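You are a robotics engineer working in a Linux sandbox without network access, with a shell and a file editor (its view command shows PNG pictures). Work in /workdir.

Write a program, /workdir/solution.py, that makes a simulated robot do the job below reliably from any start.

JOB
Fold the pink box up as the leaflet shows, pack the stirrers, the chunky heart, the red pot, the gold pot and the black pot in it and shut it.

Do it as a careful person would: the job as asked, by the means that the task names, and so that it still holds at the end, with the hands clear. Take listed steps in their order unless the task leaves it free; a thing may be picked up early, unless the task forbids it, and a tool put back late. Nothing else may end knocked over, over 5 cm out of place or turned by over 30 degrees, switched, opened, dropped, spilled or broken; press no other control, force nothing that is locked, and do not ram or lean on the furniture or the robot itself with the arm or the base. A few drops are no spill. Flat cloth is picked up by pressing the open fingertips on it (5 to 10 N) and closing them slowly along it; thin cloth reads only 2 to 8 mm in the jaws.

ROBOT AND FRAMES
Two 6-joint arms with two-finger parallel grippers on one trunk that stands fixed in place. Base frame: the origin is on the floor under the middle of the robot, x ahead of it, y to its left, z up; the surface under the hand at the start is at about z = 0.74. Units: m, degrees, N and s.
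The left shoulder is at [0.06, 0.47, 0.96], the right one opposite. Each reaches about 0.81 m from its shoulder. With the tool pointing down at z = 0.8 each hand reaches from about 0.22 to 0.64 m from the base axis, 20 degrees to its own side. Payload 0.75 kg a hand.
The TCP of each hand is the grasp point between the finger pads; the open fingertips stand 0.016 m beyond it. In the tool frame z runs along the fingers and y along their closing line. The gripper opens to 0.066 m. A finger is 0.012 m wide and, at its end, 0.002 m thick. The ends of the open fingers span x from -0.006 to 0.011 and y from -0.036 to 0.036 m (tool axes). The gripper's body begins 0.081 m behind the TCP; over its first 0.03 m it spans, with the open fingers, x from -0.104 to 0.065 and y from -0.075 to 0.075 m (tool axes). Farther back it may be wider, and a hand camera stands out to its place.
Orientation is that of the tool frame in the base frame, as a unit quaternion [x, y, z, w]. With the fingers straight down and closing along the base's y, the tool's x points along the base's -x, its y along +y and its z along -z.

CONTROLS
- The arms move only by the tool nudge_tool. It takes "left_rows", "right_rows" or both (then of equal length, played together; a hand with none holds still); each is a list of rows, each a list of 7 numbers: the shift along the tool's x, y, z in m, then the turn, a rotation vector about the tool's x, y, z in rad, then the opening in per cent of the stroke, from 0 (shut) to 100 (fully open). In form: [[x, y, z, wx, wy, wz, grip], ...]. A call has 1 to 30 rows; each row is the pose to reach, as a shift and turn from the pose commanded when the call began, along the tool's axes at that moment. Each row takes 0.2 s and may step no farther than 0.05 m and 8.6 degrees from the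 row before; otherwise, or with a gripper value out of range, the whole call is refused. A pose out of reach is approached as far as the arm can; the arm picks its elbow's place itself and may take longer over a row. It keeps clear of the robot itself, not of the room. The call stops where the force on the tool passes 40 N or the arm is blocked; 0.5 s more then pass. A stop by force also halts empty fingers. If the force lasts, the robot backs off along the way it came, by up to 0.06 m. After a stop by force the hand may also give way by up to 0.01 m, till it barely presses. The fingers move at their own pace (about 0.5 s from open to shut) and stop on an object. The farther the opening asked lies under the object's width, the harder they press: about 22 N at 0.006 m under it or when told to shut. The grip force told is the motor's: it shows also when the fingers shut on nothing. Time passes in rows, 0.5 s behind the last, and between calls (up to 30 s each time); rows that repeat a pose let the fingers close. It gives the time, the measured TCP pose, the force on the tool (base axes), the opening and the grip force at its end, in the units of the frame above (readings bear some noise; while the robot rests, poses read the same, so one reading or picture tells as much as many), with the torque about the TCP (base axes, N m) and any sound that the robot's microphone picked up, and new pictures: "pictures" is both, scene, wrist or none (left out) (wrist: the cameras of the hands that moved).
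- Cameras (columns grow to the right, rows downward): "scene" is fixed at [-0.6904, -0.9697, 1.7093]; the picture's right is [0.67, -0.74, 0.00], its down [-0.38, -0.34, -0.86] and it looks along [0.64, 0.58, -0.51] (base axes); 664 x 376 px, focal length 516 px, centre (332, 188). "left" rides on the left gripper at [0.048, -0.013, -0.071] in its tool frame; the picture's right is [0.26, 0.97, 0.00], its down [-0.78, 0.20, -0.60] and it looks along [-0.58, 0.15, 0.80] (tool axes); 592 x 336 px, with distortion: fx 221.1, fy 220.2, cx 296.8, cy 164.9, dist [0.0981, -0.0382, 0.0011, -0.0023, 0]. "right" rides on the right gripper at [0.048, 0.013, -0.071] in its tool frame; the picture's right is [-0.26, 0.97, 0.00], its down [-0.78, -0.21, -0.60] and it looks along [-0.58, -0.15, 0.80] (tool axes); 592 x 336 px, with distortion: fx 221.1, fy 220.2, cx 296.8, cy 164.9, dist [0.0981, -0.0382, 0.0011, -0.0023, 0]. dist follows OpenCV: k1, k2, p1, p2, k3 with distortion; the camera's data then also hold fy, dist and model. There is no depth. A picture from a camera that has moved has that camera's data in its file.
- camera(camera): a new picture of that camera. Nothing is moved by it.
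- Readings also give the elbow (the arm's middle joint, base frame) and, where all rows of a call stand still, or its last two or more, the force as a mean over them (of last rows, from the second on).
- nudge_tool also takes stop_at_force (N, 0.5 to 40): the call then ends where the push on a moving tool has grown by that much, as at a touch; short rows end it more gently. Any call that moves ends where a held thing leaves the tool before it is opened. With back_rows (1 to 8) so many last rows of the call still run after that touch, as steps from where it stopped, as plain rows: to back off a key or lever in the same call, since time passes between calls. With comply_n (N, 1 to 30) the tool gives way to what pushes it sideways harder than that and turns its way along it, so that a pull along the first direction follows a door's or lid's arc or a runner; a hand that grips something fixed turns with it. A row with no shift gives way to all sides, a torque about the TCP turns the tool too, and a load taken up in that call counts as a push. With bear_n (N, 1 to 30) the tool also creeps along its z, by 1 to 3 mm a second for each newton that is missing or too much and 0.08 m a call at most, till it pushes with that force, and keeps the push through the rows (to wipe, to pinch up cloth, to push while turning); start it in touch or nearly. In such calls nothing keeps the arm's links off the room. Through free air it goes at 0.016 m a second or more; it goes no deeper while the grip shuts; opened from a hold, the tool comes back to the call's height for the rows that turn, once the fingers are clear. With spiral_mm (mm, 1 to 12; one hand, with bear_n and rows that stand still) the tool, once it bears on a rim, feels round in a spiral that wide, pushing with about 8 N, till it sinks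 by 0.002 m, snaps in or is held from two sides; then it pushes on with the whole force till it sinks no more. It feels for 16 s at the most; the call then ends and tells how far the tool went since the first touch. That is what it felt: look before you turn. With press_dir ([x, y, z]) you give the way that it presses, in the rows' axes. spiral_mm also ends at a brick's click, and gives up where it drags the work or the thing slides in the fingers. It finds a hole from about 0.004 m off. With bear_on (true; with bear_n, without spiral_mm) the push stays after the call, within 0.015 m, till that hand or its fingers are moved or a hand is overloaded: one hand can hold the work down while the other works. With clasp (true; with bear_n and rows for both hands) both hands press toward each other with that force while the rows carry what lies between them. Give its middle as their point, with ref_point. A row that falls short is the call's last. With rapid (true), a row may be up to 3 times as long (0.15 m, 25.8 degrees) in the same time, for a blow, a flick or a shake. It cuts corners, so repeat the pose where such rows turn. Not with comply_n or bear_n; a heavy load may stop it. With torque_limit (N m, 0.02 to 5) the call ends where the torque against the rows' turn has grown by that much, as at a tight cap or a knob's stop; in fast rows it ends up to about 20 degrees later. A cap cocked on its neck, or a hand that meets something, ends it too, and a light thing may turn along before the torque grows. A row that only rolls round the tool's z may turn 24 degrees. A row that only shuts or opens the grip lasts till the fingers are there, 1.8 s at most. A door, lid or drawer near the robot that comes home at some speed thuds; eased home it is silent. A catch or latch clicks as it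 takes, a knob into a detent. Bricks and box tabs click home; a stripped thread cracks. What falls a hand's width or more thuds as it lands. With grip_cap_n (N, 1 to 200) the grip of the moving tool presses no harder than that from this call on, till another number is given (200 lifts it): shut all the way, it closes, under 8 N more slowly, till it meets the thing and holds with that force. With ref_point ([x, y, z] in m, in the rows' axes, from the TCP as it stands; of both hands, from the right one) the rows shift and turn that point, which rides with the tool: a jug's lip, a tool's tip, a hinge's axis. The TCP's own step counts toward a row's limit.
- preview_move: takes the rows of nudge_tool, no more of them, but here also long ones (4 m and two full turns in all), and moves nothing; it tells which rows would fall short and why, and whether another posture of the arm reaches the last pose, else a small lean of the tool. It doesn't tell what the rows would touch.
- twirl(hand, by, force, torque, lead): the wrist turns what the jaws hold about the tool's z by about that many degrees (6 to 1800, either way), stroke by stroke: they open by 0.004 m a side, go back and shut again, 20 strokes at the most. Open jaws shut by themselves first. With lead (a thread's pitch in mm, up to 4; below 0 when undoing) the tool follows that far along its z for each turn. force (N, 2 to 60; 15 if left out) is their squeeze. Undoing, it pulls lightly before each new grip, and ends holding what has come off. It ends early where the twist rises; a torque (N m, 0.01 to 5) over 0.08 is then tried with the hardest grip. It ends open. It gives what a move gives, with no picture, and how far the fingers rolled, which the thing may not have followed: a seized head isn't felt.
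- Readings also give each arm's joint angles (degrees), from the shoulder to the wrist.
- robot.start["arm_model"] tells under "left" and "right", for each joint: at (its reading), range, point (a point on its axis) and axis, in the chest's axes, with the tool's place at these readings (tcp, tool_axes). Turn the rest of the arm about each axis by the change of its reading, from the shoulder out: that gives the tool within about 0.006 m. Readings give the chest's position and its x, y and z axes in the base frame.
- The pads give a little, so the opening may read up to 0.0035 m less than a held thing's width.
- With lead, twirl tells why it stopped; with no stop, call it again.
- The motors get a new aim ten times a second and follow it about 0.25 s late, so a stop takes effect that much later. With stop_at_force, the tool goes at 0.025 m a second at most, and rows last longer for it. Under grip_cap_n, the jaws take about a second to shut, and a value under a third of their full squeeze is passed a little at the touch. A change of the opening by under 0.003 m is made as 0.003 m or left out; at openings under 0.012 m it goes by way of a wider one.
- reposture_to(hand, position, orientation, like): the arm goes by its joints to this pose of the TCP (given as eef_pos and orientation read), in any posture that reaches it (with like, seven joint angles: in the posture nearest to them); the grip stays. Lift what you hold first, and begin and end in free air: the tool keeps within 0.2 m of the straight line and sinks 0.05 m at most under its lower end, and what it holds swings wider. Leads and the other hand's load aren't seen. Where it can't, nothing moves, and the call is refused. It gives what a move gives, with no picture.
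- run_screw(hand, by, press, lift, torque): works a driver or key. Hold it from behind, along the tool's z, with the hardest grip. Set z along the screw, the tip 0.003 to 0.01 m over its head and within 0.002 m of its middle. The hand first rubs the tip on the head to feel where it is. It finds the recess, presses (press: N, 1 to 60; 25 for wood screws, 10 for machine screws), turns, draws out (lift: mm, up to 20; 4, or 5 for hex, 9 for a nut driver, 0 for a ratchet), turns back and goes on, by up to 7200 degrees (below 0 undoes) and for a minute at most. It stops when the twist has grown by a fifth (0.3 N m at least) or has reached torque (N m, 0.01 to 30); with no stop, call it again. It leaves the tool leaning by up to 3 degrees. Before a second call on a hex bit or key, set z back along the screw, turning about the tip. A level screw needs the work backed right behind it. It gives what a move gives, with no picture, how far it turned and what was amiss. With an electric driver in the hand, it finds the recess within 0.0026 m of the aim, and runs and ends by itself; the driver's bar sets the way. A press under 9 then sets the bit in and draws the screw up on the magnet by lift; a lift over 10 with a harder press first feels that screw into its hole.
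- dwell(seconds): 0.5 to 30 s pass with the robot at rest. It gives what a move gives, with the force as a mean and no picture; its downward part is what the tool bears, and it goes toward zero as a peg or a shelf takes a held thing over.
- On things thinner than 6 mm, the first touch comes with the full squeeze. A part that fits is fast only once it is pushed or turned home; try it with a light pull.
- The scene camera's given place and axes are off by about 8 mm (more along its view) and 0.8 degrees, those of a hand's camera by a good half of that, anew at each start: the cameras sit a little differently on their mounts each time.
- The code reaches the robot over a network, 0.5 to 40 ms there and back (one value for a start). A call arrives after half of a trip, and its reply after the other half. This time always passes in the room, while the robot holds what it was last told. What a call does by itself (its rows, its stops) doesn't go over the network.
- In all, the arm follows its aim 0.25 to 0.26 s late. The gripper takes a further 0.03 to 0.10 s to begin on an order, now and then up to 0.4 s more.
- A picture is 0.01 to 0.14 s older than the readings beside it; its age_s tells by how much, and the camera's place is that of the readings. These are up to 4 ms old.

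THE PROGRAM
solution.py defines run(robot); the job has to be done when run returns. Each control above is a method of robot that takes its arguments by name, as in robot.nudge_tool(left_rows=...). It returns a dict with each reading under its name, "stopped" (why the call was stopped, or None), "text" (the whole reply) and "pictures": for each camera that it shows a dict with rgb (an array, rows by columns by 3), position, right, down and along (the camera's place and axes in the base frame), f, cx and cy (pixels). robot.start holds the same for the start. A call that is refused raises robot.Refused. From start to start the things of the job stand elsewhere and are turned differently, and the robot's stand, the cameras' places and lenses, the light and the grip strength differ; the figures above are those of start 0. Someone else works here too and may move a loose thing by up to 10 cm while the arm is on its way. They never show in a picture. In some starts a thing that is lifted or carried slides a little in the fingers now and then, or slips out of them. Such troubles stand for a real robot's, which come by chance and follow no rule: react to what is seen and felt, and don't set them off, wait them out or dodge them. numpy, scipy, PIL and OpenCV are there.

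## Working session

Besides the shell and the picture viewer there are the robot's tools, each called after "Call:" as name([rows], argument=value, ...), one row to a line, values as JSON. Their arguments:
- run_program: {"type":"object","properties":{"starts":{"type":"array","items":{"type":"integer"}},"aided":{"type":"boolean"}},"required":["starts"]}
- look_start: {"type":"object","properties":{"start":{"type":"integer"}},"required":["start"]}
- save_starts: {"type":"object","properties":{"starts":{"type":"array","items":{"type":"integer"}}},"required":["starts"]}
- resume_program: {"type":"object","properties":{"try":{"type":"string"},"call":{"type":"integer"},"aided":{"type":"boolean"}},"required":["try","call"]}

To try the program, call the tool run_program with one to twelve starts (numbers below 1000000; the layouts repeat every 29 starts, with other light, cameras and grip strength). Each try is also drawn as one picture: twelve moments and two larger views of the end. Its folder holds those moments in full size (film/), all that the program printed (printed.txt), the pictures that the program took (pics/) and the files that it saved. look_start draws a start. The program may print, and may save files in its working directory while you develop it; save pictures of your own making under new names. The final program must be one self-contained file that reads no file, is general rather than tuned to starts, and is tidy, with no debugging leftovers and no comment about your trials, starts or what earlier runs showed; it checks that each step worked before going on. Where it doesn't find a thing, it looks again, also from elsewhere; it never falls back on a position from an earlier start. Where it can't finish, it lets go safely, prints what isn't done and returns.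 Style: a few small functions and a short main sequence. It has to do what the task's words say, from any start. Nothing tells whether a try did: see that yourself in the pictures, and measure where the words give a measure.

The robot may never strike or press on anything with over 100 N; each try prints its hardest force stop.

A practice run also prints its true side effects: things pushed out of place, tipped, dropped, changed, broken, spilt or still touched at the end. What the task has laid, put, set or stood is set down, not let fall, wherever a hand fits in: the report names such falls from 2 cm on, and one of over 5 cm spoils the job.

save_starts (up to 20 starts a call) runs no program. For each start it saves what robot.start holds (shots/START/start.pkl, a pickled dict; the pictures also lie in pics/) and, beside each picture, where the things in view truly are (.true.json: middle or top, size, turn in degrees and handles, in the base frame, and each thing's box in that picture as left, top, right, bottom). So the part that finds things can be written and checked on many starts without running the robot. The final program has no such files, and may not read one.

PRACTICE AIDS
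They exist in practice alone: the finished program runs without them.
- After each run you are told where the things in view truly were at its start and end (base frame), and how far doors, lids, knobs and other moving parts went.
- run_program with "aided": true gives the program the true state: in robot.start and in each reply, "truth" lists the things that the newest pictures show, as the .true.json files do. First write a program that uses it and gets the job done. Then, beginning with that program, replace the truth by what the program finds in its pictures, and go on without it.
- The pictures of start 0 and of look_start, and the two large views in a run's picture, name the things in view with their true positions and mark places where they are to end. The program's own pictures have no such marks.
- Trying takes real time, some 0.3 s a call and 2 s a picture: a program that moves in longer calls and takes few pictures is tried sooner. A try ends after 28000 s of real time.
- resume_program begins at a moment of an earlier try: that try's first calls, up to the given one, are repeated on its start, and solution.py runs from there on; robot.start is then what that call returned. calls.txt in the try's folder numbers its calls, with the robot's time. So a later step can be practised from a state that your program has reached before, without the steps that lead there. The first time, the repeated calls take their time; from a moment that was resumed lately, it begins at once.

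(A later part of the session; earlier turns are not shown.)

View /workdir/runs/099_start58/film.png

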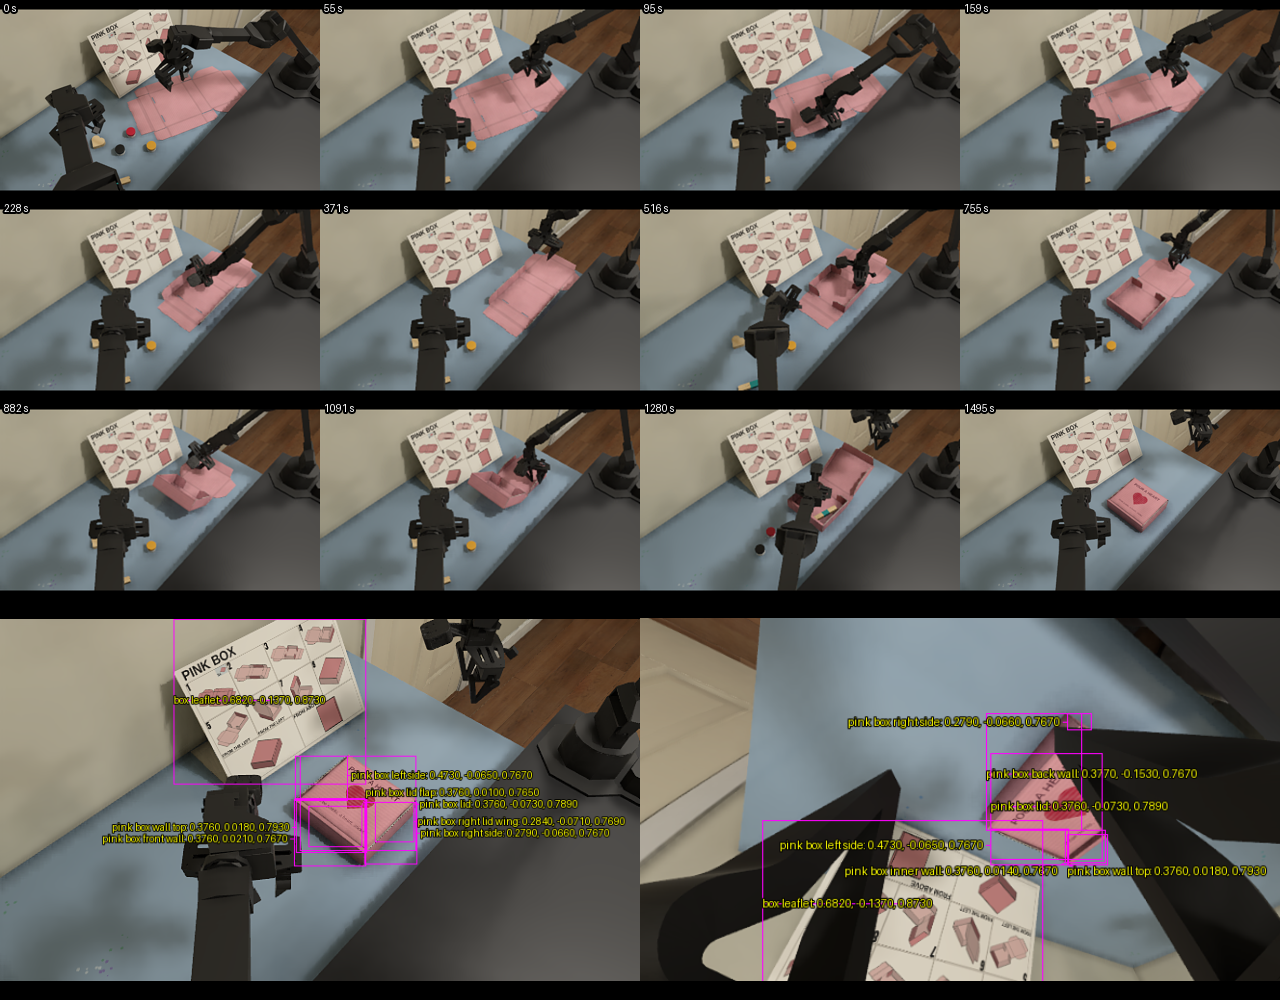

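```bash
cd /workdir && cat b3.sh && ./b3.sh final && wc -l solution.py && grep -nE "log\(|tru\(|SWINGS|truth|open\(|imwrite|pickle|DEV" solution.py | head -20; ls tmp/final_ok_*
```

```text
#!/bin/bash
# usage: b3.sh final | [EXP=file] b3.sh [until-step|-] [RUN(078s20) step]
cd /workdir
if [ "$1" = final ]; then cat v3/[1-5]_*.py | grep -v '# DEV$' > solution.py; python3 -m py_compile solution.py; cp solution.py tmp/final_$(date +%d%H%M).py; exit; fi
R=""; if [ -n "$2" ]; then R=/workdir/runs/${2/s/_start}; fi
{ cat v3/[1-5]_*.py v3/devrun.py; [ -n "$EXP" ] && cat v3/$EXP.py; echo "UNTIL='$1'"; if [ -n "$R" ]; then echo "RESUME='$R/state_$3.pkl'"; grep "SNAP $3" $R/log.txt >&2; else echo "RESUME=None"; fi; } > solution.py
python3 -m py_compile solution.py
1660 solution.py
tmp/final_ok_079.py
tmp/final_ok_085.py
tmp/final_ok_092.py
```

```bash
cd /workdir && cp solution.py tmp/final_cand_100.py && sed -n 1,420p solution.py
```

```text
"""Folds the pink box, packs five things in it and shuts it.

Both arms are first calibrated on the flat blank. From then on a model of the box is fitted to the hand cameras'
pictures before and after each step, and a step that has not worked is done again.

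The box's frame lies on the table under the middle of its base, with X toward its right side and Y toward its lid.
"""
from contextlib import suppress

import cv2
import numpy as np
from scipy import ndimage
from scipy.spatial import cKDTree
from scipy.spatial.transform import Rotation

TABLE = 0.74
X, Y, Z = np.eye(3)


class Trouble(Exception):
    """A step cannot be carried out."""


# ---------------------------------------------------------------------------------------------------------- geometry

def unit(v):
    return np.asarray(v, float) / np.linalg.norm(v)


def rotmat(v):
    return cv2.Rodrigues(np.asarray(v, float))[0]


def rotvec(R):
    return Rotation.from_matrix(R).as_rotvec()


def rx(angle):
    return rotmat(angle * X)


def ry(angle):
    return rotmat(angle * Y)


def rz(angle):
    return rotmat(angle * Z)


def pose(R=np.eye(3), p=(0, 0, 0)):
    T = np.eye(4)
    T[:3, :3], T[:3, 3] = R, p
    return T


def inv(T):
    return pose(T[:3, :3].T, -T[:3, :3].T @ T[:3, 3])


def apply(T, pts):
    return np.asarray(pts, float) @ T[:3, :3].T + T[:3, 3]


def twist(x):
    return pose(rotmat(x[:3]), x[3:6])


def shifted(T, shift):
    return pose(T[:3, :3], T[:3, 3] + shift)


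def raised(T, height):
    return shifted(T, height * Z)


def flat(x, y, yaw):
    """A place on the table."""
    return pose(rz(yaw), [x, y, TABLE])


def laid_flat(T):
    return flat(T[0, 3], T[1, 3], np.arctan2(T[1, 0], T[0, 0]))


def slid(T, x):
    """The place after a shift and a turn in its own plane."""
    return T @ pose(rz(x[2]), [x[0], x[1], 0])


def blend(A, B, t):
    return pose(A[:3, :3] @ rotmat(t * rotvec(A[:3, :3].T @ B[:3, :3])), A[:3, 3] + t * (B[:3, 3] - A[:3, 3]))


def apart(A, B):
    """The distance and the angle between two poses."""
    return np.linalg.norm(A[:3, 3] - B[:3, 3]), np.linalg.norm(rotvec(A[:3, :3].T @ B[:3, :3]))


def subdivide(ways, step, turn):
    """Marks (leg, fraction) that cut lists of poses into steps of at most the given length and turn."""
    marks = []
    for i, legs in enumerate(zip(*[zip(way, way[1:]) for way in ways])):
        count = int(max(max(d / step, a / turn) for d, a in (apart(*leg) for leg in legs))) + 1
        marks += [(i, (k + 1) / count) for k in range(count)]
    return marks


def along_lines(lines, spacing):
    """Points spread over line segments, with the segments' directions."""
    pts, directions = [], []
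    for a, b in lines:
        count = int(np.linalg.norm(b - a) / spacing) - 1
        pts += [a + (b - a) * (i + 1) / (count + 1) for i in range(count)]
        directions += [unit(b - a)] * count
    return np.array(pts), np.array(directions)


def solve(residuals, spread, scale, start, rounds=5):
    """Robust least squares with a normal prior of the given spread around zero."""
    x = np.array(start, float)
    for _ in range(rounds):
        r = residuals(x)
        J = np.column_stack([(residuals(x + 1e-3 * step) - r) * 1e3 for step in np.diag(spread)])
        z = x / spread
        for _ in range(6):
            w = 0.25 / (scale**2 + (r + J @ (z - x / spread))**2)
            z = np.linalg.solve(J.T @ (w[:, None] * J) + np.eye(len(x)), J.T @ (w * (J @ (x / spread) - r)))
        settled, x = np.abs(z - x / spread).max() < 0.02, z * spread
        if settled:
            break
    return x


# -------------------------------------------------------------------------------------------------------- kinematics

SIGN = {"left": -1.0, "right": 1.0}
SHOULDER = {hand: np.array([0.06, -0.47 * sign, 0.96]) for hand, sign in SIGN.items()}
UPPER, UPPER_LEAN, FORE, HAND = np.hypot(0.0594, 0.3), np.arctan2(0.0594, 0.3), 0.3, 0.2
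TOOL_AXES = np.array([[0, 0, 1.0], [0, 1, 0], [-1, 0, 0]])
LIMITS = np.radians([[-175, 175], [-104, 70], [2, 178], [-168, 168], [-105, 126], [-168, 168]])
COMPLIANCE = np.array([0.007, 0.0038, 0.0044, 0.025, 0.027, 0.05])
FRICTION = np.radians([0.27, 0.53, 0.46, 0.15, 0.15, 0.3])
STROKE = 0.066
TIP = np.array([0.004, 0.0, 0.016])


def fk(hand, q):
    s = SIGN[hand]
    R = rz(s * q[0])
    elbow = SHOULDER[hand] + R @ ry(q[1] + UPPER_LEAN)[:, 2] * UPPER
    R = R @ ry(q[1] + q[2] - np.pi / 2)
    wrist = elbow + R[:, 0] * FORE
    R = R @ rx(s * q[3]) @ ry(q[4]) @ rx(s * q[5])
    return pose(R @ TOOL_AXES, wrist + R[:, 0] * HAND)


def ik(hand, T):
    """The joint angles for a pose of the tool, or None where it is too far away."""
    s, wrist = SIGN[hand], T[:3, 3] - HAND * T[:3, 2] - SHOULDER[hand]
    d = np.linalg.norm(wrist)
    if d > UPPER + FORE - 1e-4:
        return None
    yaw, line = np.arctan2(wrist[1], wrist[0]), np.arctan2(np.hypot(wrist[0], wrist[1]), wrist[2])
    upper = line - np.arccos((UPPER**2 + d * d - FORE**2) / (2 * UPPER * d)) - UPPER_LEAN
    fore = line + np.arccos((FORE**2 + d * d - UPPER**2) / (2 * FORE * d))
    M = (rz(yaw) @ ry(fore - np.pi / 2)).T @ T[:3, :3] @ TOOL_AXES.T
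    roll, pitch, spin = np.arctan2(M[1, 0], -M[2, 0]), np.arccos(np.clip(M[0, 0], -1, 1)), np.arctan2(M[0, 1], M[0, 2])
    return np.array([s * yaw, upper, fore - upper, s * roll, pitch, s * spin])


def levers(q):
    """How far the upper arm, the forearm and the hand stand out from the vertical."""
    fore = np.sin(q[1] + q[2])
    return np.sin(q[1] + UPPER_LEAN), fore, fore * np.cos(q[4]) + np.cos(q[1] + q[2]) * np.sin(q[4]) * np.cos(q[3])


def droop(q):
    """How far the soft joints hang below their command."""
    upper, fore, hand = levers(q)
    wrist = fore * np.cos(q[3]) * np.cos(q[4]) + np.cos(q[1] + q[2]) * np.sin(q[4])
    return np.radians([0, 0.78 * upper + 0.62 * fore + 0.18 * hand, 0.69 * fore,
                       -0.7 * fore * np.sin(q[4]) * np.sin(q[3]), 0.33 * wrist, 0])


def give(hand, q, force):
    """How far the command has to lead the joints for the fingertips to push with a force."""
    if not force.any():
        return 0.0
    tip = apply(fk(hand, q), TIP)
    return COMPLIANCE * [(apply(fk(hand, q + 1e-6 * e), TIP) - tip) @ force * 1e6 for e in np.eye(6)]


def true_joints(q, error):
    """Where the joints truly stand at a reading, given their offsets and the sag of the links."""
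    upper, fore, hand = levers(q)
    return q + error[:6] + [0, error[6] * (0.5 * upper + 0.5 * fore - 0.8), error[7] * (fore - 0.9), 0, error[8] * hand, 0]


def camera_pose(pic):
    u, _, vt = np.linalg.svd(np.column_stack([pic["right"], pic["down"], pic["along"]]))
    return pose(u @ vt, pic["position"])


# -------------------------------------------------------------------------------------------------------- hand poses

def down(yaw, pitch=0.0, roll=0.0):
    """The hand pointing down and facing the azimuth `yaw`; `pitch` tilts its fingers that way."""
    return rz(np.radians(yaw)) @ ry(-np.radians(pitch)) @ rx(np.radians(roll)) @ np.diag([-1.0, 1, -1])


def slant(toward, degrees):
    """Down, leaning so that the tip goes toward a level direction."""
    a = np.radians(degrees)
    return np.sin(a) * unit([toward[0], toward[1], 0]) - np.cos(a) * Z


def hand_at(frame, tip, pointing, closing, offset=0.0):
    """The tool's pose that puts a fingertip, `offset` along the closing line from the middle, on a point of a frame."""
    z = unit(pointing)
    y = unit(closing - z * np.dot(closing, z))
    R = np.column_stack([np.cross(y, z), y, z])
    return frame @ pose(R, np.asarray(tip, float) - R @ (TIP + offset * Y))


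PARK = {"left": pose(down(-45), [0.3, 0.27, 0.98]), "right": pose(down(45), [0.3, -0.3, 1.0])}


# -------------------------------------------------------------------------------------------------------------- arms

class Arm:
    """One arm: its calibration, its last reading, the true pose that it aims at and the command that was sent for it.

    `error` holds six joint offsets, three sags and the six errors of the camera's mount; `balance` its colour gains."""

    def __init__(self, hand, start):
        self.hand, self.error, self.balance = hand, np.zeros(15), np.ones(3)
        self.grip, self.push = STROKE, np.zeros(3)
        self.note(start)
        self.reset()
        self.mount = inv(self.read) @ camera_pose(start["pictures"][hand])

    def note(self, reply):
        turn = Rotation.from_quat(reply[f"{self.hand}_orientation"]).as_matrix()
        self.read = pose(turn, reply[f"{self.hand}_eef_pos"])
        self.q = np.radians(np.delete(reply[f"{self.hand}_joint angles"], 2))
        self.gap, self.squeeze = reply[f"{self.hand}_finger_gap"], reply[f"{self.hand}_gripper_force"]
        self.force = np.array(reply[f"{self.hand}_contact_force"])

    def reset(self):
        """Takes the last reading for the aim and for a guess at the command."""
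        self.aim, self.aim_q, self.lead = self.tool(), self.q, np.zeros(6)
        self.command, self.in_step = self.read, False

    def correction(self, q, error):
        return fk(self.hand, true_joints(q, error)) @ inv(fk(self.hand, q))

    def tool(self):
        return self.correction(self.q, self.error) @ self.read

    def tip(self, frame, offset=0.0):
        return apply(inv(frame) @ self.tool(), TIP + offset * Y)

    def motors(self, T):
        """The readings at which the tool truly has a pose, or None."""
        q = ik(self.hand, T)
        return q if q is None else 2 * q - self.error[:6] - true_joints(q - self.error[:6], self.error)

    def reaches(self, T, margin=0.04, elbow=0.3):
        q = self.motors(T)
        if q is None:
            return False
        return bool(np.all((q > LIMITS[:, 0] + margin) & (q < LIMITS[:, 1] - margin)) and q[2] > elbow and q[4] > 0.12)

    def at_ease(self, T):
        return self.reaches(T, elbow=0.52)

    def within_reach(self, T):
        """The pose, drawn back toward the shoulder till the arm reaches it with ease."""
        for _ in range(40):
            if self.at_ease(T):
                break
            T = shifted(T, 0.01 * unit((SHOULDER[self.hand] - T[:3, 3]) * [1, 1, 0]))
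        return T

    def must_reach(self, path):
        if not all(self.reaches(T, 0.0) for T in path):
            raise Trouble(f"the {self.hand} arm does not reach {path[-1][:3, 3].round(3)}")

    def way_to(self, T):
        """Poses on the way to a pose, with the wrist rolling the way that its stop allows."""
        self.must_reach([T])
        roll = SIGN[self.hand] * (self.motors(T)[5] - self.aim_q[5])
        return [blend(self.aim @ pose(rz(roll)), T, t) @ pose(rz(roll * (t - 1))) for t in np.linspace(0, 1, 9)[1:]]

    def commands(self, path, push):
        """The commands for a path of true poses, leading each joint by its friction and its load."""
        commands, before = [], self.push
        self.push = before if push is None else np.array(push, float)
        for i, T in enumerate(path):
            q = self.motors(T)
            self.lead = np.clip(self.lead + (q - self.aim_q) / np.radians(0.15), -1, 1)
            self.aim, self.aim_q = T, q
            force = before + (self.push - before) * (i + 1) / len(path)
            commands.append(fk(self.hand, q + self.lead * FRICTION - droop(q) + give(self.hand, q, force)))
        return commands

    def rows(self, plan):
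        """The rows of one call for a list of (command, opening)."""
        steps = [(inv(self.command) @ T, np.clip(100 * gap / STROKE, 0, 100)) for T, gap in plan]
        self.command, self.grip = plan[-1]
        return [np.r_[step[:3, 3], rotvec(step[:3, :3]), opening].tolist() for step, opening in steps]


class Rig:
    """The robot with both arms."""

    def __init__(self, robot):
        self.robot, self.clicks, self.stopped = robot, 0, ""
        self.left, self.right = self.arms = [Arm(hand, robot.start) for hand in SIGN]
        self.regain(self.arms)

    def call(self, name, **args):
        reply = getattr(self.robot, name)(**args)
        self.clicks += str(reply.get("heard")).count("click")
        for arm in self.arms:
            if f"{arm.hand}_eef_pos" in reply:
                arm.note(reply)
        return reply

    def look(self, arm):
        return View(self.call("camera", camera=arm.hand)["pictures"][arm.hand], arm)

    def hold(self, arm):
        """Commands the joints to stay where they are, which makes the command known; in a tight spot that is refused."""
        arm.reset()
        T = fk(arm.hand, arm.q - droop(arm.q))
        with suppress(self.robot.Refused):
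            self.call("reposture_to", hand=arm.hand, position=T[:3, 3].tolist(),
                      orientation=Rotation.from_matrix(T[:3, :3]).as_quat().tolist(),
                      like=np.degrees(np.insert(arm.q, 2, 0)).tolist())
            arm.command, arm.in_step = T, True

    def regain(self, halted, others=()):
        """Sets the commands anew after a stop. The halted hands cease to push, the others push again."""
        for arm in self.arms:
            if arm in halted or arm in others:
                self.hold(arm)
        for arm in halted:
            arm.push = np.zeros(3)
        for arm in others:
            if arm.push.any():
                self.press(arm, arm.push)

    def wait(self, seconds):
        stopped = self.call("dwell", seconds=seconds)["stopped"]
        if stopped:
            self.regain([arm for arm in self.arms if arm.hand in stopped], self.arms)

    def send(self, plans, **options):
        """Plays equally long lists of (command, opening), one for each arm; tells whether they ran to their end."""
        ways = {arm: [arm.command] + [T for T, _ in plan] for arm, plan in plans.items()}
        marks = subdivide(ways.values(), 0.048, 0.145)
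        self.stopped = ""
        for first in range(0, len(marks), 30):
            rows = {f"{arm.hand}_rows": arm.rows([(blend(ways[arm][i], plan[i][0], t), plan[i][1])
                                                  for i, t in marks[first:first + 30]]) for arm, plan in plans.items()}
            reply = self.call("nudge_tool", **rows, **options)
            if reply["stopped"] or "out of reach" in reply["text"]:
                self.regain(plans, self.arms if reply["stopped"] else ())
                self.stopped = reply["stopped"] or ""
                return False
        return True

    def move(self, paths, gaps=None, pushes=None, speed=0.03, **options):
        """Leads arms through equally long lists of true poses, at most `speed` metres a row.

        An arm's opening is one value or one for each pose; its push grows evenly to the given force."""
        ways = {arm: [arm.aim, *path] for arm, path in paths.items()}
        marks = subdivide(ways.values(), min(speed, 0.034), min(0.115, 8 * speed))
        paths, plans = {arm: [blend(way[i], way[i + 1], t) for i, t in marks] for arm, way in ways.items()}, {}
        for arm, path in paths.items():
            arm.must_reach(path)
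        for arm, path in paths.items():
            gap = (gaps or {}).get(arm, arm.grip)
            openings = [arm.grip, *gap] if np.ndim(gap) else [gap] * len(ways[arm])
            openings = np.interp([i + t for i, t in marks], range(len(openings)), openings)
            plans[arm] = list(zip(arm.commands(path, (pushes or {}).get(arm)), openings))
        return self.send(plans, **options)

    def go(self, arm, *poses, gap=None, push=None, **options):
        return self.move({arm: poses}, None if gap is None else {arm: gap}, {arm: push}, **options)

    def insist(self, arm, *poses, rows=1, **options):
        """Goes through poses, or stays at one for some rows, also if card that slides in the fingers ends the call."""
        for _ in range(5):
            self.go(arm, *poses * rows, **options)
            if "left the tool" not in self.stopped:
                return

    def swing(self, arm, T, **options):
        """Goes to a pose in free air; if the hand ends beside it, the command is set anew and it goes once more."""
        for _ in range(2):
            if not arm.in_step:
                self.hold(arm)
            self.go(arm, *arm.way_to(T), **options)
            if apart(arm.tool(), T)[0] < 0.006:
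                return
            arm.in_step = False

    def press(self, arm, force):
        self.go(arm, arm.aim, arm.aim, push=force)

    def park(self, arm):
        """Takes a hand up and aside."""
        if apart(arm.aim, PARK[arm.hand])[0] > 0.05:
            if arm.aim[2, 3] < TABLE + 0.12:
                self.go(arm, arm.within_reach(raised(arm.aim, TABLE + 0.13 - arm.aim[2, 3])), push=0 * Z)
            self.swing(arm, PARK[arm.hand])
```

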